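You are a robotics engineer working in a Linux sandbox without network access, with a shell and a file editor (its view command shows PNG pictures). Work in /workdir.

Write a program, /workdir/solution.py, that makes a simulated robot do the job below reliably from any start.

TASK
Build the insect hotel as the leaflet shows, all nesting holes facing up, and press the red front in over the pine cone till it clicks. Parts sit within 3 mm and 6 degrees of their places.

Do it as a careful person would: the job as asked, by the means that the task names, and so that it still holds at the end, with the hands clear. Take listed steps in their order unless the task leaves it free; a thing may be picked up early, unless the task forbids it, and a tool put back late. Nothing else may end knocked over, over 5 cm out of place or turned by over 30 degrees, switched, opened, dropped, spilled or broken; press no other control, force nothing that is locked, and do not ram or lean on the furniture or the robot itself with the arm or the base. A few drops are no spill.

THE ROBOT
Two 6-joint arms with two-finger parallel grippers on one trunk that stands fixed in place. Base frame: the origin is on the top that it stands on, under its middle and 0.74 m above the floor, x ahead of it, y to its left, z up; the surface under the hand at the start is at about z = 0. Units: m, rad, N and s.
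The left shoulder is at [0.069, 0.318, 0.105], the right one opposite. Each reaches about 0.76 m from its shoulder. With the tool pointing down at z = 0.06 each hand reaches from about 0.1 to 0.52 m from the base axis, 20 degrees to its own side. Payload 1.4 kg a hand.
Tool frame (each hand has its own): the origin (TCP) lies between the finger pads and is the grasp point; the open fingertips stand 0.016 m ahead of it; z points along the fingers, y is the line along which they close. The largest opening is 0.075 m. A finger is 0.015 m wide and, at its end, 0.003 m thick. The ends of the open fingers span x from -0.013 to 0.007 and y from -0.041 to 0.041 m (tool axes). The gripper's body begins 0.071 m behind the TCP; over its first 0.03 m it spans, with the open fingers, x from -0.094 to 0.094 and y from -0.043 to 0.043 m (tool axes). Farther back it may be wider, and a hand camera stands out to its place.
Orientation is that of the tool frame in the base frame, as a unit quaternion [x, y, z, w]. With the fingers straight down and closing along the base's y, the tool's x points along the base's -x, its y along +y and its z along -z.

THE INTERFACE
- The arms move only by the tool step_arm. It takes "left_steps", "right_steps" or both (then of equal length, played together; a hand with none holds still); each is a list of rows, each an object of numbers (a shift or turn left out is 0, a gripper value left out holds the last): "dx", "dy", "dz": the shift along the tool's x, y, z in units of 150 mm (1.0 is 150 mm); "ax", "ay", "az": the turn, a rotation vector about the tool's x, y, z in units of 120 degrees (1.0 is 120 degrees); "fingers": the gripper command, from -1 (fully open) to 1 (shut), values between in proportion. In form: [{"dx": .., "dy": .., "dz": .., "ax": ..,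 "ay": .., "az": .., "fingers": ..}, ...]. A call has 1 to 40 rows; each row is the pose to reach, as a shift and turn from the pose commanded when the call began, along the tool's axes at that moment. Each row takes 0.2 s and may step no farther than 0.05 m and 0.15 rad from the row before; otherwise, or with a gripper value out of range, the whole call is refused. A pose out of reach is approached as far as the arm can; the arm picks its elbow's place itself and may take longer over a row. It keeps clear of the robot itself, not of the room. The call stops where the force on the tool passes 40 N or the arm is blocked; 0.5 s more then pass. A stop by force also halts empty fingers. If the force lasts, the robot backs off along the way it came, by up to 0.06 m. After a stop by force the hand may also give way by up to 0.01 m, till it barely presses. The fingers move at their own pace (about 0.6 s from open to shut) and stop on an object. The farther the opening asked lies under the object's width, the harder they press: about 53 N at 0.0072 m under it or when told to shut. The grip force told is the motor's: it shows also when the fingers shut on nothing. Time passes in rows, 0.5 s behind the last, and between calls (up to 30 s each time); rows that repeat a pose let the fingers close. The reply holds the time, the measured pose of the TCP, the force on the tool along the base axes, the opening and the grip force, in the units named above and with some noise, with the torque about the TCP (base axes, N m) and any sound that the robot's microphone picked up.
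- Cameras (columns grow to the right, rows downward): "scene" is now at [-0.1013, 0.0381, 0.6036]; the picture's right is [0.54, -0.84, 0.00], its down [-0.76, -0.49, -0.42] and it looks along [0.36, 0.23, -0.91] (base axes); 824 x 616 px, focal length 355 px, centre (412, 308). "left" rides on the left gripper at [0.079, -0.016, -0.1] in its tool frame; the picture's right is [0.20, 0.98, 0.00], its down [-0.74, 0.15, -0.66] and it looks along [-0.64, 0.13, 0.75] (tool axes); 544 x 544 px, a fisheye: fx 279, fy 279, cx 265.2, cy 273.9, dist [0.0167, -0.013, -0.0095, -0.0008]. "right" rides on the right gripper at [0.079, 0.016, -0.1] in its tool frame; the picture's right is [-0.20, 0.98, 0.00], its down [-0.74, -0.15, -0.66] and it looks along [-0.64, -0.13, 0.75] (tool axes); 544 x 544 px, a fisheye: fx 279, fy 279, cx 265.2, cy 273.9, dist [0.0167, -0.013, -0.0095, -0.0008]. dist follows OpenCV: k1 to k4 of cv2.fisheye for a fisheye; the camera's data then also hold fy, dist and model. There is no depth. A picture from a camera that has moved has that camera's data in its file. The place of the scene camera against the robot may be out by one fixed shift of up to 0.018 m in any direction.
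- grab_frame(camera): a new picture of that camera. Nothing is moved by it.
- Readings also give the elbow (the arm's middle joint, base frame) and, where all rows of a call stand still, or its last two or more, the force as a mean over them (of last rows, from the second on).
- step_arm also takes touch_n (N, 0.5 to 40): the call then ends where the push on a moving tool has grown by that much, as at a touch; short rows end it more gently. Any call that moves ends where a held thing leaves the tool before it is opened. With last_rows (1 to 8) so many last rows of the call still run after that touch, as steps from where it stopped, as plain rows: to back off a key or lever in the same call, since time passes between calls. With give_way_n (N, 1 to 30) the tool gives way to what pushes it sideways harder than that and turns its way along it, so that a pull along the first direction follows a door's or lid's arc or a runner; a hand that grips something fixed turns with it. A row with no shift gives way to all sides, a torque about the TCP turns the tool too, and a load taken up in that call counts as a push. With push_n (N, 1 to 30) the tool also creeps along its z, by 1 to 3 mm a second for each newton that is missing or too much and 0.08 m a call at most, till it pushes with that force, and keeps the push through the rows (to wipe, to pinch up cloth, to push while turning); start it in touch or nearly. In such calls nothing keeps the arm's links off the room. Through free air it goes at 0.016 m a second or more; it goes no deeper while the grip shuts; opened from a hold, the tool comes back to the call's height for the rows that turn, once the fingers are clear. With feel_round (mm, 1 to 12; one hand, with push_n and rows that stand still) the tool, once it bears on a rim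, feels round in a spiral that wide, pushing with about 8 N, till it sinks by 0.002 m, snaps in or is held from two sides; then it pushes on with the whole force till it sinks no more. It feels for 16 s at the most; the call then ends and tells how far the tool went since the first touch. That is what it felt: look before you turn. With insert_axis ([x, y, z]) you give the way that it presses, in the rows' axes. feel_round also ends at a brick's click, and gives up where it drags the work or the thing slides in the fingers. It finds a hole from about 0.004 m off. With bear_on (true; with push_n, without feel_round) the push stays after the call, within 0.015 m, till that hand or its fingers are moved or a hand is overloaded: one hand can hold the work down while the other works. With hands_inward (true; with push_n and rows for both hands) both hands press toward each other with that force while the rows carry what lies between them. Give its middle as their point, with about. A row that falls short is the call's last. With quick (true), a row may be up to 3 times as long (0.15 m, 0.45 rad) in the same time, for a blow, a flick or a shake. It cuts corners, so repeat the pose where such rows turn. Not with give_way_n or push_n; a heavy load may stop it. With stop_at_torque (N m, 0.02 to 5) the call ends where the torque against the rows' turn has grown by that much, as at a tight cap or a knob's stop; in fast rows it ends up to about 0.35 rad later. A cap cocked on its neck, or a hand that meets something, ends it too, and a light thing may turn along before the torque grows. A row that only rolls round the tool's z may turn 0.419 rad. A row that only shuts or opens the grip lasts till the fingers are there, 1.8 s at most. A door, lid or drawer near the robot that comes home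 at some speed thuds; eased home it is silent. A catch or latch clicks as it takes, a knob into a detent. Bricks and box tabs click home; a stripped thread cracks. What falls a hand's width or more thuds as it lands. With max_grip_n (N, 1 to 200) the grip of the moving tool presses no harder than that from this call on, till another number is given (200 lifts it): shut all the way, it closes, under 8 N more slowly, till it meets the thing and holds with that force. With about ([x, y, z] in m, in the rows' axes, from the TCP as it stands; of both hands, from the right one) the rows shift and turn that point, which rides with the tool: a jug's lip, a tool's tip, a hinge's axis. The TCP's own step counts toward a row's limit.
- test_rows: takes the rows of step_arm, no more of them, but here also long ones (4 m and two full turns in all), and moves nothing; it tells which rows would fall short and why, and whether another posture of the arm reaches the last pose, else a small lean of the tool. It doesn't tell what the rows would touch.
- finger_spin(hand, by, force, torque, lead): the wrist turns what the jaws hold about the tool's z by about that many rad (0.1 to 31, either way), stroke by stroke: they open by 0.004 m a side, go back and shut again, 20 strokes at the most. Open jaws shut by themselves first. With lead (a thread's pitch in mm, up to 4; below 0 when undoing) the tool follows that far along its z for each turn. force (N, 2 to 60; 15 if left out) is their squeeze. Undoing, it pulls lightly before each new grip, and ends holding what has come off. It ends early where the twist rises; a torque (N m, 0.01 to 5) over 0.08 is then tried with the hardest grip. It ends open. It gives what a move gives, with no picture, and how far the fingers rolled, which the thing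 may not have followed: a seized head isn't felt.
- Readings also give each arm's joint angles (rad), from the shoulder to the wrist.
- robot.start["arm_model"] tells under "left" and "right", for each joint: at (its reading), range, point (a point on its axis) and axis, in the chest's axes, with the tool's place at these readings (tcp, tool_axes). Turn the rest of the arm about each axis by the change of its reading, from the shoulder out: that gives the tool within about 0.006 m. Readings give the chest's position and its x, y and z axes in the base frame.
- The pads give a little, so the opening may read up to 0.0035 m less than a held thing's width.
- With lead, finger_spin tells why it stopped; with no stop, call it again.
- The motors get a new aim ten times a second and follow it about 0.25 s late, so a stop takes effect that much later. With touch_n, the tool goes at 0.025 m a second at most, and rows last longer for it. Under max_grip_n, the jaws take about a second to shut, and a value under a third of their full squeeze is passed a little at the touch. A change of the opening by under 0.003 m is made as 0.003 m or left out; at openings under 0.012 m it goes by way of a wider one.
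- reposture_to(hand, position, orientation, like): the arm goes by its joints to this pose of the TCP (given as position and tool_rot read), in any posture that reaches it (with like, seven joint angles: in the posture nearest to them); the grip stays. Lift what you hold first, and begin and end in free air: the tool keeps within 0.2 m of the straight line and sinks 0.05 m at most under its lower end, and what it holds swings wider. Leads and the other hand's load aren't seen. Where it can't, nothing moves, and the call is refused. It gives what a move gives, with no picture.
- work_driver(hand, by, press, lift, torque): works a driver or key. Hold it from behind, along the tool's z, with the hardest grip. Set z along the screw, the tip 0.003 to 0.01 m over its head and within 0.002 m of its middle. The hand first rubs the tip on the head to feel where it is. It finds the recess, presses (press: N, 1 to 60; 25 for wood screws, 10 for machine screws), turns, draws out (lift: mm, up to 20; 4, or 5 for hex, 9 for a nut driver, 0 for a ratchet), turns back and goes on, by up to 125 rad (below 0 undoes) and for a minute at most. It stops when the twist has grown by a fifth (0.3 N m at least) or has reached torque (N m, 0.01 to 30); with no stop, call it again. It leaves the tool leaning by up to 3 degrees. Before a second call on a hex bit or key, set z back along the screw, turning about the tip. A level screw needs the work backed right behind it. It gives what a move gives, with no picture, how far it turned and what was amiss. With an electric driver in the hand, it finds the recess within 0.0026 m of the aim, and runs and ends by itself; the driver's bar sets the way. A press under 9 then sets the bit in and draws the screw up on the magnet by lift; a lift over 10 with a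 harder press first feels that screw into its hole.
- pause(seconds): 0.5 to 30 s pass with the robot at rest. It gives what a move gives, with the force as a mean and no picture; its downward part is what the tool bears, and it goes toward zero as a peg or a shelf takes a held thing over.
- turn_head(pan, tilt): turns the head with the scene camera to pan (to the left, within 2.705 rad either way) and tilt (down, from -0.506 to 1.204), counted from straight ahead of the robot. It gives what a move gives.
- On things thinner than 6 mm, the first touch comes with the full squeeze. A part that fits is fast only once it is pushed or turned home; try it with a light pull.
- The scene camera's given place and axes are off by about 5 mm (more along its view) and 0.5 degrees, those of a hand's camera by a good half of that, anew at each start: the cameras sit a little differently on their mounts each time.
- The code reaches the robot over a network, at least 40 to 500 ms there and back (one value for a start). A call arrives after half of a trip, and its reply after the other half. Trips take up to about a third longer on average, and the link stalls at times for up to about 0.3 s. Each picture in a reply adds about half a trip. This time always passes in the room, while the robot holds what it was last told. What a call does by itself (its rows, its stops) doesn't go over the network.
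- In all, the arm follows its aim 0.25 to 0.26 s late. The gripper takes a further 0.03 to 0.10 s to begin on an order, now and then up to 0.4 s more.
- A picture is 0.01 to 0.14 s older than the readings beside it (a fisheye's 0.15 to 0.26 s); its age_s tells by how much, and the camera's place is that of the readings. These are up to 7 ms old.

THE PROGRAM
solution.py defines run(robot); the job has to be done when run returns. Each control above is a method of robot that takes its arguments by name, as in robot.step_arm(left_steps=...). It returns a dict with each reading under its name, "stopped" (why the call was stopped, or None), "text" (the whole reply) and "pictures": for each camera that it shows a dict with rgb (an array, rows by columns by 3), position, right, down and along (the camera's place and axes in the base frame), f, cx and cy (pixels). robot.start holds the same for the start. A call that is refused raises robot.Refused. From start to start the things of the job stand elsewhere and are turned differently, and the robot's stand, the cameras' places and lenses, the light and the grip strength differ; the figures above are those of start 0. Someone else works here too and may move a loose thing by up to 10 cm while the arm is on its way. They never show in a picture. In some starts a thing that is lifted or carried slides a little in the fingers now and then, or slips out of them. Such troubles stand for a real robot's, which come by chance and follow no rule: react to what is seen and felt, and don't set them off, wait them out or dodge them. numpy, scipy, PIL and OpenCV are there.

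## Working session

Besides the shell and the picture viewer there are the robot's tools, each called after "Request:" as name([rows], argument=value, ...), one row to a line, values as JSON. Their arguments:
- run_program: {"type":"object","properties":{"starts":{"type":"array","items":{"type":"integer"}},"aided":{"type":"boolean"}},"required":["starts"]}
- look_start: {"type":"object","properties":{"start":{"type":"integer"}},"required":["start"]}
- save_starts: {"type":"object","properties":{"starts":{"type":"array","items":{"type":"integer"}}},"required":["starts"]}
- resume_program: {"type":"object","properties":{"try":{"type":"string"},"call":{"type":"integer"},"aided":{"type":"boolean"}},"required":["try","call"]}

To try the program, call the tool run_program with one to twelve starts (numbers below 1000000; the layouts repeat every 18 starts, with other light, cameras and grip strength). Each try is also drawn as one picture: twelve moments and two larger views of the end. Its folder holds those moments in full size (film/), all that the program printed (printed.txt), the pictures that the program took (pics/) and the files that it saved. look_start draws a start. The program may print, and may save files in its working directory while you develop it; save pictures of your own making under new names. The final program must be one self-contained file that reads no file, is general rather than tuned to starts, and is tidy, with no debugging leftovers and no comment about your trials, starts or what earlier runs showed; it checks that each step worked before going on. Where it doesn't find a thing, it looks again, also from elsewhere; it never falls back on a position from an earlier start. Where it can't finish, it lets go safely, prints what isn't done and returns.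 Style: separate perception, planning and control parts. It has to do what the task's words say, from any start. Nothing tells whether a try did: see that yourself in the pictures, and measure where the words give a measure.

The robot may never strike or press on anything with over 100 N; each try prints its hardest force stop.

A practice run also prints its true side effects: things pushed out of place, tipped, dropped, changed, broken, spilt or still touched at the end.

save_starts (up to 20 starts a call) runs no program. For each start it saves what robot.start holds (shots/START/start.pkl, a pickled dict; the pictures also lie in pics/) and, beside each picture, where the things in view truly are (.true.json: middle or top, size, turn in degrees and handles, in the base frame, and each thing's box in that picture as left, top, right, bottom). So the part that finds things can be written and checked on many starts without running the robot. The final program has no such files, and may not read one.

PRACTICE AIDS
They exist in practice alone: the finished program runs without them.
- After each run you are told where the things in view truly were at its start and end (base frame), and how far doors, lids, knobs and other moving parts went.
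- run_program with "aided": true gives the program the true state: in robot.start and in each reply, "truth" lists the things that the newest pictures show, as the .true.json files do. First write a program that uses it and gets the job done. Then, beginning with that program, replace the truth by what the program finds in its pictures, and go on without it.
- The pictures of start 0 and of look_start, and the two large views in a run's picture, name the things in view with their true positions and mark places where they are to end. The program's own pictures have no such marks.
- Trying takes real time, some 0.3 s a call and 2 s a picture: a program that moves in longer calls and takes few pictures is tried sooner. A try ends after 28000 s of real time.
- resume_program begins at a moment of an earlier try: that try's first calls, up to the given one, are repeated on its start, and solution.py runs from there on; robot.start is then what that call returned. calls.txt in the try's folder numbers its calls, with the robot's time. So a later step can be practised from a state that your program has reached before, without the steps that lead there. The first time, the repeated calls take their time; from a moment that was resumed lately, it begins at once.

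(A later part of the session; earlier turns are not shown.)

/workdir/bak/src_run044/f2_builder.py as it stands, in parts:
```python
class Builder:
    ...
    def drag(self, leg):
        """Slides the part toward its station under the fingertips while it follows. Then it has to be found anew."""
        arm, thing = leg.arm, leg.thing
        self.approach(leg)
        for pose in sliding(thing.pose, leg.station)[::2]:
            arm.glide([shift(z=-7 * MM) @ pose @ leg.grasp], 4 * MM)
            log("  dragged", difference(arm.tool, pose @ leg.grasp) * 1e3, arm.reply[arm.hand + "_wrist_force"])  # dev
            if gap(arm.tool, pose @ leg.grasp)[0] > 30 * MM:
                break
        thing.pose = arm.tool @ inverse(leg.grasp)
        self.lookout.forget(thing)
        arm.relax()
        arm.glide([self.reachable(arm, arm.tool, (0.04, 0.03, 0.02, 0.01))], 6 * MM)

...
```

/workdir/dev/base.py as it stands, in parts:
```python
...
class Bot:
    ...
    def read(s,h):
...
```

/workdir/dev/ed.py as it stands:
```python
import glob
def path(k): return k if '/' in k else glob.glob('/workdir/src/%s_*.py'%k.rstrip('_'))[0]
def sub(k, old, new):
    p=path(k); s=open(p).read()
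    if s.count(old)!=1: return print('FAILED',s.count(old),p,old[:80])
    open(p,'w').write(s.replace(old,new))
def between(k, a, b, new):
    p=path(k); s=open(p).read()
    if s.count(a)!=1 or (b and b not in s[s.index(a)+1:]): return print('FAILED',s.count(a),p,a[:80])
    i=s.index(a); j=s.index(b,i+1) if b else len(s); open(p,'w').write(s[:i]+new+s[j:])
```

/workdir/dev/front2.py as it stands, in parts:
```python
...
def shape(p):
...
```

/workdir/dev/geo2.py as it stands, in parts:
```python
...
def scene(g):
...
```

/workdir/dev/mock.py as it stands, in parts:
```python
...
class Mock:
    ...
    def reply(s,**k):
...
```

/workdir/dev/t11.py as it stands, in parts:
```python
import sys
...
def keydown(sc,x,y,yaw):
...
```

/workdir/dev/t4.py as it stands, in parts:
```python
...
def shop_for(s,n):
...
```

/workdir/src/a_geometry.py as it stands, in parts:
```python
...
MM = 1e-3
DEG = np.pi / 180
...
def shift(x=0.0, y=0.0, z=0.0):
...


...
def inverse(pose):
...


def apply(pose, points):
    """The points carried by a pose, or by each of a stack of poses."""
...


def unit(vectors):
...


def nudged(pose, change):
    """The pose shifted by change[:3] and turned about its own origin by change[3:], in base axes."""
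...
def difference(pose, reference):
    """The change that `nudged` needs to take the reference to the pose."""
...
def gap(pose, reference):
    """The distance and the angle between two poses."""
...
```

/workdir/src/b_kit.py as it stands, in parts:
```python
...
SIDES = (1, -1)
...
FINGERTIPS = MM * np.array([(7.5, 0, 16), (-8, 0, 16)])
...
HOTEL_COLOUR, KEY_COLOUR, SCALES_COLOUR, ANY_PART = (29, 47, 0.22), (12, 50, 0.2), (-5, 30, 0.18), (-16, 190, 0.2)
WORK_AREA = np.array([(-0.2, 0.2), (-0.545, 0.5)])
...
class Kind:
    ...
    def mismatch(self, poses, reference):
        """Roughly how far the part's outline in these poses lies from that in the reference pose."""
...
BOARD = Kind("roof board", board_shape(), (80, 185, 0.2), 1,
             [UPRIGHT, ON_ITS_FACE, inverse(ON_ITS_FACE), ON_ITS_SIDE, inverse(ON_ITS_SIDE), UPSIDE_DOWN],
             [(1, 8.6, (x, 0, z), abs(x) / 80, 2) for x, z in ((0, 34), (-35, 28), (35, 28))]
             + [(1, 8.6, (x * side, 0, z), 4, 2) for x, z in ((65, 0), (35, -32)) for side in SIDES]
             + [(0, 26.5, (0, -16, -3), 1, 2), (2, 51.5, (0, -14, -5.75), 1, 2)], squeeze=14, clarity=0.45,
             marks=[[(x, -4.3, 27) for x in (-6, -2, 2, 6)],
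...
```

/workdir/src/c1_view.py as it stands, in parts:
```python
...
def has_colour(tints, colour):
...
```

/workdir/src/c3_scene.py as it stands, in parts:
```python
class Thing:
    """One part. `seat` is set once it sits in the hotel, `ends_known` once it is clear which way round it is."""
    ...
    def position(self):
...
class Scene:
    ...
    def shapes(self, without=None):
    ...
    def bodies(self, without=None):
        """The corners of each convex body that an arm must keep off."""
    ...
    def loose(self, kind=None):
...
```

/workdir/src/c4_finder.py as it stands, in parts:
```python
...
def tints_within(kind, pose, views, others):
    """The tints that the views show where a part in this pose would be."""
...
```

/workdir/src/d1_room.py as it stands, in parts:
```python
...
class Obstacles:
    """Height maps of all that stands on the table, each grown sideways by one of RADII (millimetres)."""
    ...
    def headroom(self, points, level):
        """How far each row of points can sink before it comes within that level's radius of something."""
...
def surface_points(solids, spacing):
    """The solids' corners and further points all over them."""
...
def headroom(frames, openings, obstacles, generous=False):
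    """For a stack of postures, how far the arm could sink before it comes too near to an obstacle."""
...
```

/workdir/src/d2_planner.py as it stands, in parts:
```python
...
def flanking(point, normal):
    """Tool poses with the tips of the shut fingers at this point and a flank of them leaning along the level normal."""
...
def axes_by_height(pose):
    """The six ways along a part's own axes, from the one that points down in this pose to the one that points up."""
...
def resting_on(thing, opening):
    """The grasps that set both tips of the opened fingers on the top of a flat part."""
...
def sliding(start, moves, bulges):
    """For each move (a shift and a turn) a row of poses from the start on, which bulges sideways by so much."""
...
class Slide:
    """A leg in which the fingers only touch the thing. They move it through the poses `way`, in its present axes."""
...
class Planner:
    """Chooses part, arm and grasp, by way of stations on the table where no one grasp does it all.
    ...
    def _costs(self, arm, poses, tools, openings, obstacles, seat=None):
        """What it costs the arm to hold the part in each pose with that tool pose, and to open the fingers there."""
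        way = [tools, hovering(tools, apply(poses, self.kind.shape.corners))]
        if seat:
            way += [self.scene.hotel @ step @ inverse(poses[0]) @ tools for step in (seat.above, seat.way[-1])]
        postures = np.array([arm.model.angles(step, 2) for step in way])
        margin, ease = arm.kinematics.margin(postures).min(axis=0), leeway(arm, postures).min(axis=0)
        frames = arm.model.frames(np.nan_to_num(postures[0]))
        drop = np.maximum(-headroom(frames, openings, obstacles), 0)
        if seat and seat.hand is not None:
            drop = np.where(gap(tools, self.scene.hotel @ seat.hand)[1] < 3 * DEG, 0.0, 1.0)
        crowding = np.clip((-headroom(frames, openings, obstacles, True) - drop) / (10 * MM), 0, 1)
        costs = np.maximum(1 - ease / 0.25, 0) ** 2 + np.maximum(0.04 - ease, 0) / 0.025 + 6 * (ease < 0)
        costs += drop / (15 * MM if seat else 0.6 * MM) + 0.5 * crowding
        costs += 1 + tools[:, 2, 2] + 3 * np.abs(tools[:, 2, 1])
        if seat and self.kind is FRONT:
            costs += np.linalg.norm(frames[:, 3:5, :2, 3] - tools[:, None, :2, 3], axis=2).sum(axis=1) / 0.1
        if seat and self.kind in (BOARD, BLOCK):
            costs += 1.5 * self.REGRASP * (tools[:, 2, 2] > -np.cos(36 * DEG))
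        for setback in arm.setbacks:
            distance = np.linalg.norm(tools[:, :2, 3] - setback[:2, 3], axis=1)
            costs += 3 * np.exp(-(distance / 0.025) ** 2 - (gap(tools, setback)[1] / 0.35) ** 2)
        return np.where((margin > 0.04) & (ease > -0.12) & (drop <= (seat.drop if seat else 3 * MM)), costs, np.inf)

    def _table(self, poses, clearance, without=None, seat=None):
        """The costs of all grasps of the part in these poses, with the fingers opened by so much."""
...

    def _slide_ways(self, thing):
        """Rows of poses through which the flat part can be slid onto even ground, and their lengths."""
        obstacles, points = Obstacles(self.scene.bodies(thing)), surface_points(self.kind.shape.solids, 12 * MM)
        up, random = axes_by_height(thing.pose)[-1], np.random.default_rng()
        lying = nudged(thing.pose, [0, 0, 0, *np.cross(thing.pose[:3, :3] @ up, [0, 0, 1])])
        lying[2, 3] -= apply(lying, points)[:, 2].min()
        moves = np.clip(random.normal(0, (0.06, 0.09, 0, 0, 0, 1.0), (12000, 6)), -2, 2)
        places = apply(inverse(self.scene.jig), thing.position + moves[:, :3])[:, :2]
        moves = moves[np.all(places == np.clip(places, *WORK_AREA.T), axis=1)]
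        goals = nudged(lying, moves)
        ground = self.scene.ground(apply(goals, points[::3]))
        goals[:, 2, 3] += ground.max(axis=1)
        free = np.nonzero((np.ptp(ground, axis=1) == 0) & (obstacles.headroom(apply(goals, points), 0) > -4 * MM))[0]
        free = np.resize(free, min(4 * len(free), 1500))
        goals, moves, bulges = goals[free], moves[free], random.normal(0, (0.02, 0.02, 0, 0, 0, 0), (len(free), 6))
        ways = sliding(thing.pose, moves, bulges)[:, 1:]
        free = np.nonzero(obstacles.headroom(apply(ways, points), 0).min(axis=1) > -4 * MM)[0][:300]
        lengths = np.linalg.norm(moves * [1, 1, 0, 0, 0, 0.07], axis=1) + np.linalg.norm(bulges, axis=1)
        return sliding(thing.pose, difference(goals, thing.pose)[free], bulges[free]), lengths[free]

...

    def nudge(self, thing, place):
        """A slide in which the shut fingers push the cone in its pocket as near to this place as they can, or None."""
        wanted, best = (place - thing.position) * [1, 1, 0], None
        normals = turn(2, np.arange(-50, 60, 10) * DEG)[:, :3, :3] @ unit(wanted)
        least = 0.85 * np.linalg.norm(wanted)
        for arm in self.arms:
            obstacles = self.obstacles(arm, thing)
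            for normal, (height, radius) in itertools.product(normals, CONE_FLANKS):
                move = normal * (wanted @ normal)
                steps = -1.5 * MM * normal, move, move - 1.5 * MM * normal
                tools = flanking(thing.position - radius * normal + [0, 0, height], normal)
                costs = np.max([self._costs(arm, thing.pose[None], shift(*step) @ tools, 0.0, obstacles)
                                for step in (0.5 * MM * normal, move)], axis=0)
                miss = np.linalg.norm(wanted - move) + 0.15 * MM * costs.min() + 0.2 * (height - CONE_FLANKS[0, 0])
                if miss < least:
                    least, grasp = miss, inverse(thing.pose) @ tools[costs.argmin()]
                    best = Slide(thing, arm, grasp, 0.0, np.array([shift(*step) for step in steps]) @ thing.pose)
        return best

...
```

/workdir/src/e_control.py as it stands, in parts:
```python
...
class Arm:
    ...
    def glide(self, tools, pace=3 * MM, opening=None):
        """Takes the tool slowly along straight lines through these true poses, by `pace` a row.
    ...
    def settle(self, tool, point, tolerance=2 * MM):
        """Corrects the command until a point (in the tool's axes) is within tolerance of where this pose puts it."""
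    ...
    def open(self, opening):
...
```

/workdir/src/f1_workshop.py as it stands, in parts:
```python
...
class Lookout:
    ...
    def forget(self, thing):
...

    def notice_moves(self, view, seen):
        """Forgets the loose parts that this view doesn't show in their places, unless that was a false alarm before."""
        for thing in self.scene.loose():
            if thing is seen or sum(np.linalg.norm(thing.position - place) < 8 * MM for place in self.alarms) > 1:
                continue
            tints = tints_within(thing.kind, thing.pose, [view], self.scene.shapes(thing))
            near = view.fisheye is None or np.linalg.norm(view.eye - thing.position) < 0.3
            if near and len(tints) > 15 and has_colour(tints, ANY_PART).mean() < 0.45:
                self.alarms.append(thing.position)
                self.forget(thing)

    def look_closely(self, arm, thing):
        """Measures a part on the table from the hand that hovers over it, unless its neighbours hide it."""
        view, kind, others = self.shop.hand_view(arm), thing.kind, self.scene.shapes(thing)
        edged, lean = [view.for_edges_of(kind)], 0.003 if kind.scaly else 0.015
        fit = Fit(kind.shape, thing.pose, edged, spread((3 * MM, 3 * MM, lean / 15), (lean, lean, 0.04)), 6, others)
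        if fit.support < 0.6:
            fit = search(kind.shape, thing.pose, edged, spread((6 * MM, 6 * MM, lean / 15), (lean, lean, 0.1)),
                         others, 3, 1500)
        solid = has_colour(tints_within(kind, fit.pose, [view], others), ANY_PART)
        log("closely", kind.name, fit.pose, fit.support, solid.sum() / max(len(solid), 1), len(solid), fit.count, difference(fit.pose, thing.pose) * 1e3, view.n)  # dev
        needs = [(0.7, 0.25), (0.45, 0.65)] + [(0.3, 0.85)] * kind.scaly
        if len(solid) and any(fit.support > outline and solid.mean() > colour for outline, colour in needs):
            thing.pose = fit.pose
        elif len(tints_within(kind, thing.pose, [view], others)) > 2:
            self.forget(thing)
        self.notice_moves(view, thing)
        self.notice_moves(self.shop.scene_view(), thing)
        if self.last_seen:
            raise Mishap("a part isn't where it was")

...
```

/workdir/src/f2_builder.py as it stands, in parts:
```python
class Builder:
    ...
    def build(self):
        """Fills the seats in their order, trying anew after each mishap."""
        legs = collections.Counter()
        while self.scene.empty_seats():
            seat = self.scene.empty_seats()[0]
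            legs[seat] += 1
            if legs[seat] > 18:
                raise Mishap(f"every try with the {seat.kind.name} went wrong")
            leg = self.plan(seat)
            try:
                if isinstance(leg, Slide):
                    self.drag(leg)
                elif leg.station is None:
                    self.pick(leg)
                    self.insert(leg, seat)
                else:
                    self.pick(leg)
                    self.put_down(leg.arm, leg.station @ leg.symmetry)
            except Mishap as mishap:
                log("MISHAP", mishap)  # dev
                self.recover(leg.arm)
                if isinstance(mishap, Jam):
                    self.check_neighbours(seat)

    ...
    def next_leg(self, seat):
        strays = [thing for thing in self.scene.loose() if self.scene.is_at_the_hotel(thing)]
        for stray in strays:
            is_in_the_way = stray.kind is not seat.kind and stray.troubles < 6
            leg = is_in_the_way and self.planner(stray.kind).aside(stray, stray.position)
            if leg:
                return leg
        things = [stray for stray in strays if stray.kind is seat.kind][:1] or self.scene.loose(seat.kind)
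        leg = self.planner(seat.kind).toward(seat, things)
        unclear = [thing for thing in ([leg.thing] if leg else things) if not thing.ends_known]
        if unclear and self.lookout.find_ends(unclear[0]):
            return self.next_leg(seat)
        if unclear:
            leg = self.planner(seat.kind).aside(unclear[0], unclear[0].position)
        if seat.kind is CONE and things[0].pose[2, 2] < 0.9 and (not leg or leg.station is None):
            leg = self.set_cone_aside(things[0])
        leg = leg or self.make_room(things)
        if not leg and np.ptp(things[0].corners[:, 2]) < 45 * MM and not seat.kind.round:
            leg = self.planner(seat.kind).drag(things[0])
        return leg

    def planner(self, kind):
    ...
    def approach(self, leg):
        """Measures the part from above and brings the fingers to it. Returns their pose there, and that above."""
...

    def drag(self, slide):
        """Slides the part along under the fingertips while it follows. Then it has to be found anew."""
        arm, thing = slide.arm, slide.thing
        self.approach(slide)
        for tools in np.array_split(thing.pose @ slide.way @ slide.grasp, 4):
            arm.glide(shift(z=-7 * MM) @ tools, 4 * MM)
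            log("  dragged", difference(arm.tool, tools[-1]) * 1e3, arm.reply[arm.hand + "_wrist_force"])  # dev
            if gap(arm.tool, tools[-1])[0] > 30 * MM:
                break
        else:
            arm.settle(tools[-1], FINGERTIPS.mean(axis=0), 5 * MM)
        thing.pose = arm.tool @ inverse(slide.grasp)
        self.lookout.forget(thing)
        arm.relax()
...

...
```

View /workdir/view/a.png

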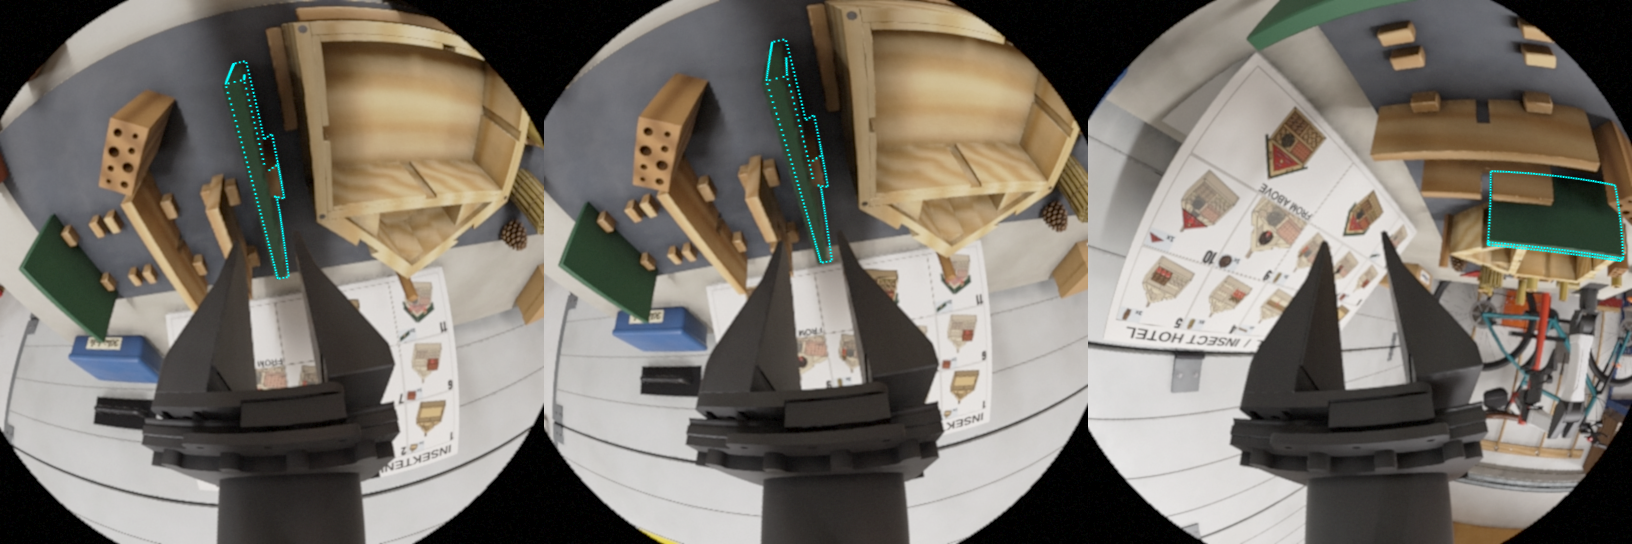

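```bash
cd /workdir; cp -r src bak/src_run045b; python - <<'E'
exec(open('dev/ed.py').read())
between('d2','    def _slide_ways(self, thing):','    def nudge(self, thing, place):','''    def _free_slides(self, thing, moves, bulge):
        """Which of these moves take a flat part freely onto even ground, how their ways bulge, and how it then lies."""
        obstacles, points = Obstacles(self.scene.bodies(thing)), surface_points(self.kind.shape.solids, 12 * MM)
        up = thing.pose[:3, :3] @ axes_by_height(thing.pose)[-1]
        lying = nudged(thing.pose, [0, 0, 0, *np.cross(up, [0, 0, 1])])
        lying[2, 3] -= apply(lying, points)[:, 2].min()
        goals = nudged(lying, moves)
        ground = self.scene.ground(apply(goals, points[::3]))
        goals[:, 2, 3] += ground.max(axis=1)
        places = apply(inverse(self.scene.jig), goals[:, :3, 3])[:, :2]
        free = np.nonzero(np.all(places == np.clip(places, *WORK_AREA.T), axis=1) & (np.ptp(ground, axis=1) == 0))[0]
        free = free[obstacles.headroom(apply(goals[free], points), 0) > -4 * MM]
        free = np.tile(free, 4 if bulge else 1)[:1500]
        bulges = np.random.default_rng().normal(0, (bulge, bulge, 0, 0, 0, 0), (len(free), 6))
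        room = obstacles.headroom(apply(sliding(thing.pose, moves[free], bulges)[:, 1:], points), 0).min(axis=1)
        kept = np.nonzero(room > -4 * MM)[0][:300]
        return free[kept], bulges[kept], goals[free[kept]]

    def _best_slide(self, thing, ways, goals, grasps, opening):
        """Of these ways, each with its own grasps, the slide after which a hand is surest to get the part, or None."""
        def grasping(poses):
            return self._table(poses, self.CLEARANCES[0], thing).min(axis=(0, 2, 3))

        likely, best, least = np.nonzero(np.isfinite(grasping(goals)))[0], None, np.inf
        doubts = [(0.01 * x, 0.01 * y, 0, 0, 0, 0.12 * x * y) for x in SIDES for y in SIDES]
        onward = np.minimum([grasping(nudged(goals[likely], doubt)) for doubt in doubts], 16).mean(axis=0)
        onward += 10 * self.kind.mismatch(ways[likely, 1:], ways[likely, :-1]).sum(axis=1)
        for arm in self.arms:
            obstacles = self.obstacles(arm, thing)
            for cost, index in sorted(zip(onward, likely)):
                if cost > least:
                    break
                costs = cost + np.max([self._costs(arm, pose[None], pose @ grasps[index], opening, obstacles)
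                                       for pose in ways[index, ::3]], axis=0)
                if costs.min() < least:
                    best, least = Slide(thing, arm, grasps[index][costs.argmin()], opening, ways[index]), costs.min()
        return best

    def shove(self, thing):
        """A slide in which the shut fingers push against a flat part's edge till a hand can take it, or None."""
        corners, moves, grasps = thing.corners - thing.position, [], []
        under = np.append(thing.position[:2], self.scene.ground(thing.position[None])[0] + 5 * MM)
        for axis, offset, length in itertools.product(axes_by_height(thing.pose)[1:-1], np.arange(-24, 25, 12) * MM,
                                                      np.arange(0.03, 0.2, 0.02)):
            normal = unit(thing.pose[:3, :3] @ axis * [1, 1, 0])
            start = ((corners @ normal).min() - 10 * MM) * normal + offset * np.cross([0, 0, 1], normal)
            moves.append(np.append(-length * unit(start), np.zeros(3)))
            grasps.append(inverse(thing.pose) @ flanking(under + start, normal))
        free, bulges, goals = self._free_slides(thing, np.array(moves), 0.0)
        ways = sliding(thing.pose, np.array(moves)[free], bulges)
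        return self._best_slide(thing, ways, goals, np.array(grasps)[free], 0.0)

    def drag(self, thing):
        """A slide in which both fingertips press on a flat part and draw it to where a hand can take it, or None."""
        moves = np.clip(np.random.default_rng().normal(0, (0.06, 0.09, 0, 0, 0, 1.0), (12000, 6)), -2, 2)
        grasps, (_, bulges, goals) = resting_on(thing, self.DRAG_OPENING), self._free_slides(thing, moves, 0.02)
        ways = sliding(thing.pose, difference(goals, thing.pose), bulges)
        return self._best_slide(thing, ways, goals, [grasps] * len(ways), self.DRAG_OPENING) if len(grasps) else None

''')
sub('d2','''        for setback in arm.setbacks:
            distance = np.linalg.norm(tools[:, :2, 3] - setback[:2, 3], axis=1)
            costs += 3 * np.exp(-(distance / 0.025) ** 2 - (gap(tools, setback)[1] / 0.35) ** 2)
        return np.where((margin > 0.04) & (ease > -0.12) & (drop <= (seat.drop if seat else 3 * MM)), costs, np.inf)
''','''        setbacks = sum(np.exp(-(np.linalg.norm(tools[:, :2, 3] - setback[:2, 3], axis=1) / 0.025) ** 2
                              - (gap(tools, setback)[1] / 0.35) ** 2) for setback in arm.setbacks)
        is_open = drop <= seat.drop if seat else (drop <= 3 * MM) & (setbacks < 2.5)
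        return np.where((margin > 0.04) & (ease > -0.12) & is_open, costs + 3 * setbacks, np.inf)
''')
sub('f2','''            leg = self.planner(seat.kind).drag(things[0])
''','''            leg = self.planner(seat.kind).shove(things[0]) or self.planner(seat.kind).drag(things[0])
''')
sub('f2','self.drag(leg)','self.slide(leg)')
between('f2','    def drag(self, slide):','        thing.pose = arm.tool @ inverse(slide.grasp)','''    def slide(self, leg):
        """Shoves or drags the part along as long as the hand isn't held back. Then it has to be found anew."""
        arm, thing, press = leg.arm, leg.thing, 7 * MM if leg.opening else 0.0
        self.approach(leg)
        for tools in np.array_split(thing.pose @ leg.way @ leg.grasp, 4):
            arm.glide(shift(z=-press) @ tools, 4 * MM)
            log("  dragged", difference(arm.tool, tools[-1]) * 1e3, arm.reply[arm.hand + "_wrist_force"])  # dev
            if gap(arm.tool, tools[-1])[0] > 16 * MM + 2 * press:
                break
        else:
            arm.settle(tools[-1], FINGERTIPS.mean(axis=0), 5 * MM)
''')
sub('f2','thing.pose = arm.tool @ inverse(slide.grasp)','thing.pose = arm.tool @ inverse(leg.grasp)')
between('f1','    def notice_moves(self, view, seen):','    def look_closely(','''    def miss(self, thing):
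        """Forgets a part that a view doesn't show in its place, unless that was a false alarm there twice before."""
        if sum(np.linalg.norm(thing.position - place) < 8 * MM for place in self.alarms) < 2:
            self.alarms.append(thing.position)
            self.forget(thing)

    def notice_moves(self, view, seen):
        """Checks that the other loose parts still show in their places."""
        for thing in [thing for thing in self.scene.loose() if thing is not seen]:
            tints = tints_within(thing.kind, thing.pose, [view], self.scene.shapes(thing))
            near = view.fisheye is None or np.linalg.norm(view.eye - thing.position) < 0.3
            if near and len(tints) > 15 and has_colour(tints, ANY_PART).mean() < 0.45:
                self.miss(thing)

''')
sub('f1','''[view], others)) > 2:
            self.forget(thing)''','''[view], others)) > 2:
            self.miss(thing)''')
E
cat dev/t16.py; grep -n "^def difference" -A8 src/a_geometry.py; grep -n "^def nudged" -A10 src/a_geometry.py;  grep -n "^def gap" -A8 src/a_geometry.py; grep -n "def headroom" -A14 src/d1_room.py
```

```text
import sys
ARGS=sys.argv[1:]
exec(open('/workdir/dev/t11.py').read())
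def story(shop,th,seat,tag):
    sc=shop.scene; sc.things.append(th); PL=Planner(sc,shop.arms,shop.obstacles,th.kind); o=_fmt(th.pose); t=time.time()
    for k in range(3):
        leg=PL.toward(seat,[th])
        if leg: o+=' -> %s %s'%(leg.arm.hand,'scoop' if leg.is_scoop else 'grasp'); break
        t1=time.time(); leg=PL.drag(th)
        if leg is None: o+=' NONE (%.0fs)'%(time.time()-t1); break
        tool=th.pose@leg.grasp
        o+=' drag %s by %s p%d (%.0fs)'%(leg.arm.hand,(difference(th.pose@leg.way[-1],th.pose)[[0,1,5]]*[1e3,1e3,57.3]).round(),np.degrees(np.arccos(-tool[2,2])),time.time()-t1)
        g=th.pose@leg.way[-1]; th.pose=keydown(sc,*g[:2,3],yaw_of(g))
    print(tag,o,'%.0fs'%(time.time()-t),flush=True); sc.things.remove(th)
rng=np.random.default_rng(int(ARGS[0]))
if ARGS[0]=='0':
    shop=shop_for(17,18)
    for a in (45,-45,135,-135): story(shop,Thing(BOARD,keydown(shop.scene,.12,.06,a*DEG)),SEATS[18],17)
for s in map(int,ARGS[1:]):
    shop=shop_for(s,18); sc=shop.scene; n=0
    while n<5:
        x,y,a=rng.uniform(.09,.48),rng.uniform(-.5,.5),rng.uniform(0,2*np.pi)
        p=keydown(sc,x,y,a)
        if p[2,3]>.026 or sc.occupied(apply(p,BOARD.shape.points),-0.001*0).sum()>3: continue
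        PL=Planner(sc,shop.arms,shop.obstacles,BOARD); th=Thing(BOARD,p)
        if np.isfinite(PL._table(p[None],18*MM,th)).any(): continue
        n+=1; story(shop,th,SEATS[18],s)
81:def difference(pose, reference):
82-    """The change that `nudged` needs to take the reference to the pose."""
83-    rotation = Rotation.from_matrix(pose[..., :3, :3] @ np.swapaxes(reference[..., :3, :3], -1, -2))
84-    return np.concatenate([pose[..., :3, 3] - reference[..., :3, 3], rotation.as_rotvec()], axis=-1)
85-
86-
87-def gap(pose, reference):
88-    """The distance and the angle between two poses."""
89-    change = difference(pose, reference)
72:def nudged(pose, change):
73-    """The pose shifted by change[:3] and turned about its own origin by change[3:], in base axes."""
74-    change = np.asarray(change, float)
75-    result = pose + np.zeros((*change.shape[:-1], 4, 4))
76-    result[..., :3, :3] = Rotation.from_rotvec(change[..., 3:]).as_matrix() @ pose[..., :3, :3]
77-    result[..., :3, 3] += change[..., :3]
78-    return result
79-
80-
81-def difference(pose, reference):
82-    """The change that `nudged` needs to take the reference to the pose."""
87:def gap(pose, reference):
88-    """The distance and the angle between two poses."""
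89-    change = difference(pose, reference)
90-    return np.linalg.norm(change[..., :3], axis=-1), np.linalg.norm(change[..., 3:], axis=-1)
91-
92-
93-def spread(position, angle, axes=None):
94-    """The information matrix of a pose known to these standard deviations along the given axes."""
95-    sigma = np.concatenate([np.broadcast_to(position, 3), np.broadcast_to(angle, 3)])
36:    def headroom(self, points, level):
37-        """How far each row of points can sink before it comes within that level's radius of something."""
38-        return (points[..., 2] - self.height(points, level)).min(axis=-1) - self.RADII[level] * MM
39-
40-
41-def surface_points(solids, spacing):
42-    """The solids' corners and further points all over them."""
43-    shares = np.array([(i, j, 16 - i - j) for i in range(17) for j in range(17 - i)]) / 16
44-    points = np.vstack([solid.corners for solid in solids]
45-                       + [shares @ solid.corners[face] for solid in solids for face in solid.hull.simplices])
46-    return points[np.unique((points / spacing).round(), axis=0, return_index=True)[1]]
47-
48-
49-FINGER_PROBES = [surface_points(finger_solids(20 * MM, FINGER_BULK[:2]), 5 * MM),
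50-                 surface_points(finger_solids(20 * MM, FINGER_BULK[1:]), 13 * MM)]
--
78:def headroom(frames, openings, obstacles, generous=False):
79-    """For a stack of postures, how far the arm could sink before it comes too near to an obstacle."""
80-    tools, joints = frames[:, -1], frames[..., :3, 3]
81-    links = [joints[:, a] + share * (joints[:, b] - joints[:, a]) for a, b in ((1, 2), (2, 3), (3, 4))
82-             for share in (0.5, 0.75, 1)][2:]
83-    links += [joints[:, 4] + 55 * MM * side * frames[:, 4, :3, 0] for side in SIDES]
84-    rooms = [obstacles.headroom(np.stack(links, axis=1), 4),
85-             obstacles.headroom(apply(tools, HAND_PROBES if generous else BODY_PROBES), 2 + generous)]
86-    outward = tools[:, None, :3, 1] * np.reshape(openings / 2 - 10 * MM, (-1, 1, 1))
87-    for level, probes in enumerate(FINGER_PROBES):
88-        rooms.append(obstacles.headroom(apply(tools, probes) + np.sign(probes[:, 1:2]) * outward, level + generous))
89-    return np.min(rooms, axis=0)
90-
91-
92-class Router:
```

```bash
cd /workdir; python -c "import scipy; print(scipy.__version__)"; sed -e 's/leg=PL.drag(th)/leg=PL.shove(th) or PL.drag(th)/' -e "s/o+=' drag %s by/o+=(' drag' if leg.opening else ' shove')+' %s by/" dev/t16.py > dev/t18.py; (timeout 400 python dev/t18.py 0 5 > /tmp/a.txt 2>&1 &  timeout 400 python dev/t18.py 1 0 10 > /tmp/b.txt 2>&1; wait); cat /tmp/a.txt /tmp/b.txt | cut -c1-200
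```

```text
1.16.1
Traceback (most recent call last):
  File "/workdir/dev/t18.py", line 18, in <module>
    for a in (45,-45,135,-135): story(shop,Thing(BOARD,keydown(shop.scene,.12,.06,a*DEG)),SEATS[18],17)
                                ~~~~~^^^^^^^^^^^^^^^^^^^^^^^^^^^^^^^^^^^^^^^^^^^^^^^^^^^^^^^^^^^^^^^^^^
  File "/workdir/dev/t18.py", line 9, in story
    t1=time.time(); leg=PL.shove(th) or PL.drag(th)
                        ~~~~~~~~^^^^
  File "/workdir/src/d2_planner.py", line 271, in shove
    return self._best_slide(thing, ways, goals, np.array(grasps)[free], 0.0)
           ~~~~~~~~~~~~~~~~^^^^^^^^^^^^^^^^^^^^^^^^^^^^^^^^^^^^^^^^^^^^^^^^^
  File "/workdir/src/d2_planner.py", line 247, in _best_slide
    onward += 10 * self.kind.mismatch(ways[likely, 1:], ways[likely, :-1]).sum(axis=1)
                   ~~~~~~~~~~~~~~~~~~^^^^^^^^^^^^^^^^^^^^^^^^^^^^^^^^^^^^^
  File "/workdir/src/b_kit.py", line 141, in mismatch
    distance, angle = gap(poses, reference)
                      ~~~^^^^^^^^^^^^^^^^^^
  File "/workdir/src/a_geometry.py", line 89, in gap
    change = difference(pose, reference)
  File "/workdir/src/a_geometry.py", line 83, in difference
    rotation = Rotation.from_matrix(pose[..., :3, :3] @ np.swapaxes(reference[..., :3, :3], -1, -2))
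  File "scipy/spatial/transform/_rotation.pyx", line 1128, in scipy.spatial.transform._rotation.Rotation.from_matrix
ValueError: Expected `matrix` to have shape (3, 3) or (N, 3, 3), got (0, 12, 3, 3)
Traceback (most recent call last):
  File "/workdir/dev/t18.py", line 27, in <module>
    n+=1; story(shop,th,SEATS[18],s)
          ~~~~~^^^^^^^^^^^^^^^^^^^^^
  File "/workdir/dev/t18.py", line 9, in story
    t1=time.time(); leg=PL.shove(th) or PL.drag(th)
                        ~~~~~~~~^^^^
  File "/workdir/src/d2_planner.py", line 271, in shove
    return self._best_slide(thing, ways, goals, np.array(grasps)[free], 0.0)
           ~~~~~~~~~~~~~~~~^^^^^^^^^^^^^^^^^^^^^^^^^^^^^^^^^^^^^^^^^^^^^^^^^
  File "/workdir/src/d2_planner.py", line 247, in _best_slide
    onward += 10 * self.kind.mismatch(ways[likely, 1:], ways[likely, :-1]).sum(axis=1)
                   ~~~~~~~~~~~~~~~~~~^^^^^^^^^^^^^^^^^^^^^^^^^^^^^^^^^^^^^
  File "/workdir/src/b_kit.py", line 141, in mismatch
    distance, angle = gap(poses, reference)
                      ~~~^^^^^^^^^^^^^^^^^^
  File "/workdir/src/a_geometry.py", line 89, in gap
    change = difference(pose, reference)
  File "/workdir/src/a_geometry.py", line 83, in difference
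    rotation = Rotation.from_matrix(pose[..., :3, :3] @ np.swapaxes(reference[..., :3, :3], -1, -2))
  File "scipy/spatial/transform/_rotation.pyx", line 1128, in scipy.spatial.transform._rotation.Rotation.from_matrix
ValueError: Expected `matrix` to have shape (3, 3) or (N, 3, 3), got (17, 12, 3, 3)
```

```bash
cd /workdir; python - <<'E'
exec(open('dev/ed.py').read())
sub('d2','''        onward += 10 * self.kind.mismatch(ways[likely, 1:], ways[likely, :-1]).sum(axis=1)
''','''        onward += 10 * sum(self.kind.mismatch(ways[likely, step], ways[likely, step + 6]) for step in (0, 6))
''')
E
(timeout 400 python dev/t18.py 0 5 > /tmp/a.txt 2>&1 &  timeout 400 python dev/t18.py 1 0 10 > /tmp/b.txt 2>&1; wait); cat /tmp/a.txt /tmp/b.txt | cut -c1-200
```

```text
17 <120.0 60.0 11.3 yaw45.0 lean45.0,-45.0 LYING> drag left by [-4. 26.  3.] p14 (2s) -> left scoop 18s
17 <120.0 60.0 11.3 yaw-45.0 lean-45.0,-45.0 LYING> shove left by [-16. -26.   0.] p14 (1s) -> left scoop 16s
17 <120.0 60.0 11.3 yaw135.0 lean45.0,45.0 LYING> drag left by [ -9. -34.  -7.] p4 (3s) -> left scoop 18s
17 <120.0 60.0 11.3 yaw-135.0 lean-45.0,45.0 LYING> -> left scoop 8s
5 <96.4 313.3 11.3 yaw-31.4 lean-31.4,-58.6 LYING> NONE (2s) 10s
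5 <158.5 363.2 23.3 yaw-165.1 lean-14.9,75.1 LYING> drag left by [ 41. 117. -20.] p35 (5s) -> left scoop 22s
5 <138.5 170.6 16.3 yaw-127.0 lean-53.0,37.0 LYING> drag left by [-42. -66. -83.] p4 (3s) -> left scoop 20s
5 <122.8 332.6 11.3 yaw-76.6 lean-76.6,-13.4 LYING> NONE (2s) 10s
5 <183.4 376.5 23.3 yaw21.1 lean21.1,-68.9 LYING> drag left by [ 18. 129. -18.] p14 (4s) -> left scoop 21s
0 <169.3 -237.7 11.3 yaw-89.9 lean-89.9,-0.1 LYING> drag right by [67. 30. -2.] p4 (7s) -> right scoop 23s
0 <465.0 224.8 16.3 yaw-165.2 lean-14.8,75.2 LYING> NONE (2s) 9s
0 <105.4 28.6 16.3 yaw165.4 lean14.6,75.4 LYING> NONE (2s) 10s
0 <114.3 141.3 16.3 yaw-53.1 lean-53.1,-36.9 LYING> drag left by [-44. -43.  22.] p25 (3s) drag left by [ -9. -11.  -1.] p4 (4s) -> left scoop 31s
0 <164.6 -418.4 11.3 yaw-52.1 lean-52.1,-37.9 LYING> drag right by [ 78. 145.  11.] p4 (6s) -> left scoop 22s
10 <173.9 139.3 23.3 yaw-70.2 lean-70.2,-19.8 LYING> drag left by [ -9.  86. -16.] p25 (3s) -> right scoop 19s
10 <99.6 173.5 11.3 yaw-29.1 lean-29.1,-60.9 LYING> NONE (2s) 10s
10 <154.2 -124.9 16.3 yaw114.0 lean66.0,24.0 LYING> drag right by [ -52.    9. -100.] p4 (3s) -> right scoop 19s
10 <92.3 -237.5 11.3 yaw151.6 lean28.4,61.6 LYING> NONE (2s) 10s
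10 <131.3 133.2 16.3 yaw137.0 lean43.0,47.0 LYING> drag left by [-22.  12.  55.] p4 (3s) -> right scoop 19s
```

```bash
cd /workdir; cat > dev/t19.py <<'E'
import sys
exec(open('/workdir/dev/t11.py').read())
for s,x,y,a in ((0,.1693,-.2377,-89.9),(0,.1646,-.4184,-52),(5,.1585,.3632,-165),(5,.1834,.3765,21),(10,.174,.139,-70),(0,.465,.2248,-165),(10,.1542,-.125,114)):
    shop=shop_for(s,18); sc=shop.scene; th=Thing(BOARD,keydown(sc,x,y,a*DEG)); sc.things.append(th); PL=Planner(sc,shop.arms,shop.obstacles,BOARD)
    def bs(thing,ways,goals,grasps,opening):
        g=np.isfinite(PL._table(goals,PL.CLEARANCES[0],thing).min(axis=(0,2,3)))
        o=[]
        for arm in shop.arms:
            ob=shop.obstacles(arm,thing)
            st=[np.isfinite(PL._costs(arm,w[0][None],w[0]@gr,0.,ob)).any() for w,gr in zip(ways,grasps)]
            al=[np.isfinite(np.max([PL._costs(arm,p[None],p@gr,0.,ob) for p in w[::3]],axis=0)).any() for w,gr in zip(ways,grasps)]
            o.append((sum(st),sum(al),int(np.sum(np.array(al,bool)&g))))
        print(s,x,y,a,len(ways),'graspable',g.sum(),o,flush=True)
    PL._best_slide=bs; PL.shove(th)
E
timeout 300 python dev/t19.py
```

```text
0 0.1693 -0.2377 -89.9 39 graspable 17 [(np.int64(1), np.int64(1), 0), (np.int64(11), np.int64(11), 0)]
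0 0.1646 -0.4184 -52 0 graspable 0 [(0, 0, 0), (0, 0, 0)]
5 0.1585 0.3632 -165 0 graspable 0 [(0, 0, 0), (0, 0, 0)]
5 0.1834 0.3765 21 13 graspable 5 [(np.int64(7), np.int64(0), 0), (np.int64(0), np.int64(0), 0)]
10 0.174 0.139 -70 11 graspable 0 [(np.int64(0), np.int64(0), 0), (np.int64(0), np.int64(0), 0)]
0 0.465 0.2248 -165 0 graspable 0 [(0, 0, 0), (0, 0, 0)]
10 0.1542 -0.125 114 18 graspable 1 [(np.int64(5), np.int64(5), 0), (np.int64(5), np.int64(5), 0)]
```

```bash
cd /workdir; sed -n 1,35p src/d1_room.py; sed -n 49,177p src/d1_room.py; tail -12 runs/045_start317/log.txt | cut -c1-260; cat runs/045_start317/printed.txt | tail -3; grep -a -n "^ 2[45][0-9] " runs/045_start314/log.txt | cut -c1-200 | tail -14
```

```text
# =============================================================================
# Planning
# =============================================================================

class Mishap(Exception):
    """A step can't be done or didn't work."""


class Jam(Mishap):
    """A part doesn't go into its seat."""


class Obstacles:
    """Height maps of all that stands on the table, each grown sideways by one of RADII (millimetres)."""

    RADII = (1, 4, 9, 14, 45)
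    CORNER, SIZE = np.array([-450, -1000]), np.array([1400, 2000])

    def __init__(self, bodies):
        outlines = []
        for corners in bodies:
            cells = (corners[:, :2] / MM - self.CORNER).round().astype(np.int32)
            outlines.append((int(np.ceil(corners[:, 2].max() / MM - 0.2)), cv2.convexHull(cells)))
        self.maps = [np.zeros(self.SIZE[::-1], np.int16) for _ in self.RADII]
        for height, outline in sorted(outlines, key=lambda item: item[0]):
            for heights, radius in zip(self.maps, self.RADII):
                cv2.fillConvexPoly(heights, outline, height)
                cv2.polylines(heights, [outline], True, height, 2 * radius)

    def height(self, points, level):
        cells = np.clip((points[..., :2] / MM - self.CORNER + 0.5).astype(np.int32), 0, self.SIZE - 1)
        return self.maps[level][cells[..., 1], cells[..., 0]] * MM

FINGER_PROBES = [surface_points(finger_solids(20 * MM, FINGER_BULK[:2]), 5 * MM),
                 surface_points(finger_solids(20 * MM, FINGER_BULK[1:]), 13 * MM)]
BODY_PROBES = surface_points([PALM, CAMERA_BOX, CAMERA_BRACKET], 25 * MM)
HAND_PROBES = surface_points([PALM, CAMERA_BOX, CAMERA_BRACKET, *FINGER_RAIL.solids], 25 * MM)
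OWN_PROBES = MM * np.array([(7, y, z) for z in (16, -20, -56, -80, -100) for y in (-43, 0, 43)]
                           + [(x, y, z) for x in (-30, -65) for z in (-25, -56, -100) for y in (-43, 43)]
                           + [(-92, y, -56) for y in (-25, 25)])


def distance_from_box(points, low, high):
    return np.linalg.norm(points - np.clip(points, MM * np.array(low), MM * np.array(high)), axis=-1)


def leeway(arm, postures):
    """As the joints' margin, but also small where the hand or its camera comes near the upper link or an arm's foot."""
    frames = arm.kinematics.frames(np.nan_to_num(postures))
    points = apply(frames[..., -1, :, :], np.vstack([OWN_PROBES, arm.model.mount[:3, 3] + [10 * MM, 0, 0]]))
    at_shoulder, at_elbow = (apply(inverse(frames[..., joint, :, :]), points) for joint in (1, 2))
    from_link = distance_from_box(at_elbow, (0, -12, -264), (0, 12, 0)) - 44 * MM
    from_link[..., -1] -= 10 * MM
    from_shoulder = distance_from_box(at_shoulder, (-40, -30, -100), (17, 30, 17)) - 28 * MM
    points[..., 1] = np.abs(points[..., 1])
    points[..., :2] -= np.abs(arm.kinematics.base[:2])
    from_foot = np.minimum(distance_from_box(points, (-36, -100, 0), (36, 100, 60)) - 10 * MM,
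                           distance_from_box(points, (0, 0, 0), (0, 0, 140)) - 58 * MM)
    return np.minimum(arm.kinematics.margin(postures),
                      np.min([from_link, from_shoulder, from_foot], axis=(0, -1)) / 0.15)


def headroom(frames, openings, obstacles, generous=False):
    """For a stack of postures, how far the arm could sink before it comes too near to an obstacle."""
    tools, joints = frames[:, -1], frames[..., :3, 3]
    links = [joints[:, a] + share * (joints[:, b] - joints[:, a]) for a, b in ((1, 2), (2, 3), (3, 4))
             for share in (0.5, 0.75, 1)][2:]
    links += [joints[:, 4] + 55 * MM * side * frames[:, 4, :3, 0] for side in SIDES]
    rooms = [obstacles.headroom(np.stack(links, axis=1), 4),
             obstacles.headroom(apply(tools, HAND_PROBES if generous else BODY_PROBES), 2 + generous)]
    outward = tools[:, None, :3, 1] * np.reshape(openings / 2 - 10 * MM, (-1, 1, 1))
    for level, probes in enumerate(FINGER_PROBES):
        rooms.append(obstacles.headroom(apply(tools, probes) + np.sign(probes[:, 1:2]) * outward, level + generous))
    return np.min(rooms, axis=0)


class Router:
    """Finds a way through free air for one arm, with what it holds, as a list of postures."""

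    TIGHT, ROOMY, HIGH = 1, 2, 3

    def __init__(self, arm, obstacles):
        self.arm, self.obstacles = arm, obstacles
        self.load = arm.held and apply(arm.grip, surface_points(arm.held.kind.shape.solids, 10 * MM))

    def route(self, start, goal):
        """The shortest way that clears whatever part may stand on the table, or else a roomy one, or any."""
        firsts, lasts = ([end] + [via for via in self._raised(end) if self._grade(end, via, [end]) > 0][:5]
                         for end in (start, goal))
        detours = np.random.default_rng(0).uniform(np.minimum(start, goal) - [0.3, 0.6, 0.4, 0.2, 0.2, 0.3],
                                                   np.maximum(start, goal) + [0.3, 0.0, 0.1, 0.2, 0.2, 0.3], (200, 6))
        detours = detours[leeway(self.arm, detours) > 0.1]
        detours = detours[self._headroom(self.arm.model.frames(detours), True) > 30 * MM][:20]

        @functools.lru_cache(maxsize=None)
        def grade(first, second):
            return self._grade(np.array(first), np.array(second), [start, goal])

        for wanted, middles in ((self.HIGH, [[]]), (self.ROOMY, [[]]), (self.ROOMY, detours[:, None]),
                                (self.TIGHT, [[], *detours[:, None]])):
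            ways = [list(dict.fromkeys(map(tuple, [start, first, *middle, last, goal])))
                    for first, middle, last in itertools.product(firsts, middles, lasts)]
            for way in sorted(ways, key=self._effort):
                if all(grade(*stretch) >= wanted for stretch in zip(way, way[1:])):
                    return np.array(way[1:] or way)
        raise Mishap("no free way for the arm")

    def _effort(self, way):
        """How long a way is. With a load its height counts too, for the load might fall."""
        height = self.arm.kinematics.tool(np.array(way))[:, 2, 3].max() if self.arm.held else 0
        return np.abs(np.diff(way, axis=0)).max(axis=1).sum() + 0.05 * len(way) + 10 * height

    def _raised(self, posture):
        """Postures that have the tool higher up than this one."""
        tool, across = self.arm.model.tool(posture), np.array([np.sin(posture[0]), -np.cos(posture[0]), 0])
        vias = []
        for height in (0.045, 0.08, 0.115, 0.17):
            changes = [[0, 0, height, *(lean * across)] for lean in np.arange(0, 0.8, 0.1)]
            options = self.arm.model.angles(nudged(tool, changes))
            vias += list(options[leeway(self.arm, options) > 0.04][:1])
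        vias += [posture - change
                 for change in ([0, 0.3, 0, 0, 0, 0], [0, 0.2, 0.3, -0.3, 0, 0], [0, 0.3, 0.4, 0, 0, 0])]
        return [via for via in vias if leeway(self.arm, via) > 0.02]

    def _headroom(self, frames, generous):
        room = headroom(frames, self.arm.opening, self.obstacles, generous)
        if self.load is not None:
            room = np.minimum(room, self.obstacles.headroom(apply(frames[:, -1], self.load), 3 if generous else 1))
        return room

    def _grade(self, first, second, ends):
        """How free a stretch is, or zero. Near the ends of the way it may be as tight as they are."""
        frames = self.arm.model.frames(np.linspace(first, second, 3 + int(np.abs(second - first).max() / 0.03)))
        ends = self.arm.model.frames(np.array(ends))
        if self._headroom(frames, False).min() < min(2 * MM, self._headroom(ends, False).min() - 0.5 * MM):
            return 0
        distance, angle = np.transpose([gap(frames[:, -1], end[-1]) for end in ends], (1, 0, 2))
        frames = frames[(distance + 0.05 * angle).min(axis=0) > 85 * MM]
        if self._headroom(frames, True).min(initial=1) < 8 * MM:
            return self.TIGHT
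        lowest = apply(frames[:, -1], FINGERTIPS if self.load is None else self.load)[..., 2].min(initial=1)
        return self.HIGH if lowest > 88 * MM else self.ROOMY


AHEAD, BESIDE_THE_FINGERS = [(-0.2, 0, 1)], [(-0.45, 0.6, 0.68), (-0.45, -0.6, 0.68)]
BEFORE_THE_FINGERS = [(0.05, y, 1) for y in (-0.5, -0.25, 0, 0.25, 0.5)]


def viewpoints(arm, point, distances, obstacles, sights=AHEAD):
    """Free postures from which the hand's camera sees the point along one of the sights, and the camera's places."""
    random = np.random.default_rng(0)
    cameras = np.tile(np.eye(4), (12000 * len(sights), 1, 1))
    cameras[:, :3, :3] = Rotation.random(len(cameras), random_state=0).as_matrix()
    in_camera = np.repeat(unit(np.array(sights)) @ arm.model.mount[:3, :3], 12000, axis=0)
    sight = np.sum(cameras[:, :3, :3] * in_camera[:, None], axis=2)
    cameras[:, :3, 3] = point - sight * random.uniform(*distances, (len(cameras), 1))
    postures = arm.model.angles(cameras[sight[:, 2] < -0.35] @ inverse(arm.model.mount), 1)
    postures = postures[(leeway(arm, postures) > 0.12) & (np.abs(postures[:, 4]) < 1.0)]
    frames = arm.model.frames(postures)
    free = headroom(frames, arm.opening, obstacles, True) > 25 * MM
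    free &= apply(frames[:, -1], np.vstack([BODY_PROBES, PINCH[:3, 3]]))[..., 2].min(axis=1, initial=1) > 125 * MM
    return postures[free], (frames[free, -1] @ arm.model.mount)[:, :3, 3]
 444 2143 ends roof board <90.5 99.3 11.4 yaw-30.4 lean-30.4,-59.6 LYING> 2
 444 2152 LEG roof board left <90.5 99.3 11.4 yaw-30.4 lean-30.4,-59.6 LYING> grasp <26.6 134.0 11.0 yaw-110.4 lean69.6,-20.4 LYING> to <423.8 250.7 84.5 yaw180.0 lean-90.0,0.0 LYING>
 447 2164 closely roof board <91.7 98.6 10.1 yaw-31.2 lean-31.2,-58.8 LYING> 0.86 1 30 231 [1.2 -0.7 -1.3 -4.5 -7.6 -14.2] 156
 451 2169 at grasp [-1.98 -2.44 2.26] 
 452 2172 shut 12.7 8.6 [-3.9 -0.7 -9.5 -23.0 51.1 18.3]
 454 2175 forget roof board <91.7 98.6 10.1 yaw-31.2 lean-31.2,-58.8 LYING>
 454 2175 MISHAP the fingers didn't close on the roof board
 454 2176 MISHAP no plan for roof board
 454 2176 MISHAP no plan for roof board
 454 2177 MISHAP no plan for roof board
 454 2177 GIVEN UP no roof board is to be found within reach
 454 2178 end cpu 440 MB 385
Stopped: no roof board is to be found within reach. Not put in: roof board.
571: 247 1324     marks roof board <95.0 -126.8 12.2 yaw-165.3 lean14.7,-75.3 LYING> 1.19 -1
572: 247 1324     marks roof board <95.0 -126.8 12.2 yaw-165.3 lean14.7,-75.3 LYING> 1.08 -1
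573: 247 1324 ends roof board <95.0 -126.8 12.2 yaw-165.3 lean-14.7,75.3 LYING> 2
574: 247 1343 LEG roof board right <95.0 -126.8 12.2 yaw-165.3 lean-14.7,75.3 LYING> grasp <25.3 -147.5 12.0 yaw-65.3 lean65.3,24.7 LYING> to <273.9 -91.2 84.5 yaw180.0 lean90.0,-0.0 LYING>
575: 249 1350 closely roof board <92.2 -130.2 15.1 yaw-165.4 lean-14.6,75.2 LYING> 0.686 0.931 29 207 [-2.8 -3.4 2.9 41.5 23.5 -0.8] 94
576: 254 1355 at grasp [-4.1 2.1 -0.8] TRUE-believed [307.2 -57.2 40.4] tilt 0 []
577: 255 1357 shut 10 8.6 [2.9 0.6 -0.4 -2.8 -13.1 8.7]
578: 257 1360 in hand 0.694 146 [-4.5 -0.6 1.0 25.2 -41.9 3.5] 96
579: 257 1360     TRUE-believed [304.7 -67.1 6.4] tilt 0 []
580: 257 1362 MISHAP no free way for the arm
581: 257 1378 MISHAP in recovery no free way for the arm
582: 257 1391 MISHAP in recovery no free way for the arm
583: 257 1403 MISHAP in recovery no free way for the arm
584: 258 1416 forget roof board <98.9 -117.7 39.5 yaw-162.1 lean-18.4,71.6 LYING>
```

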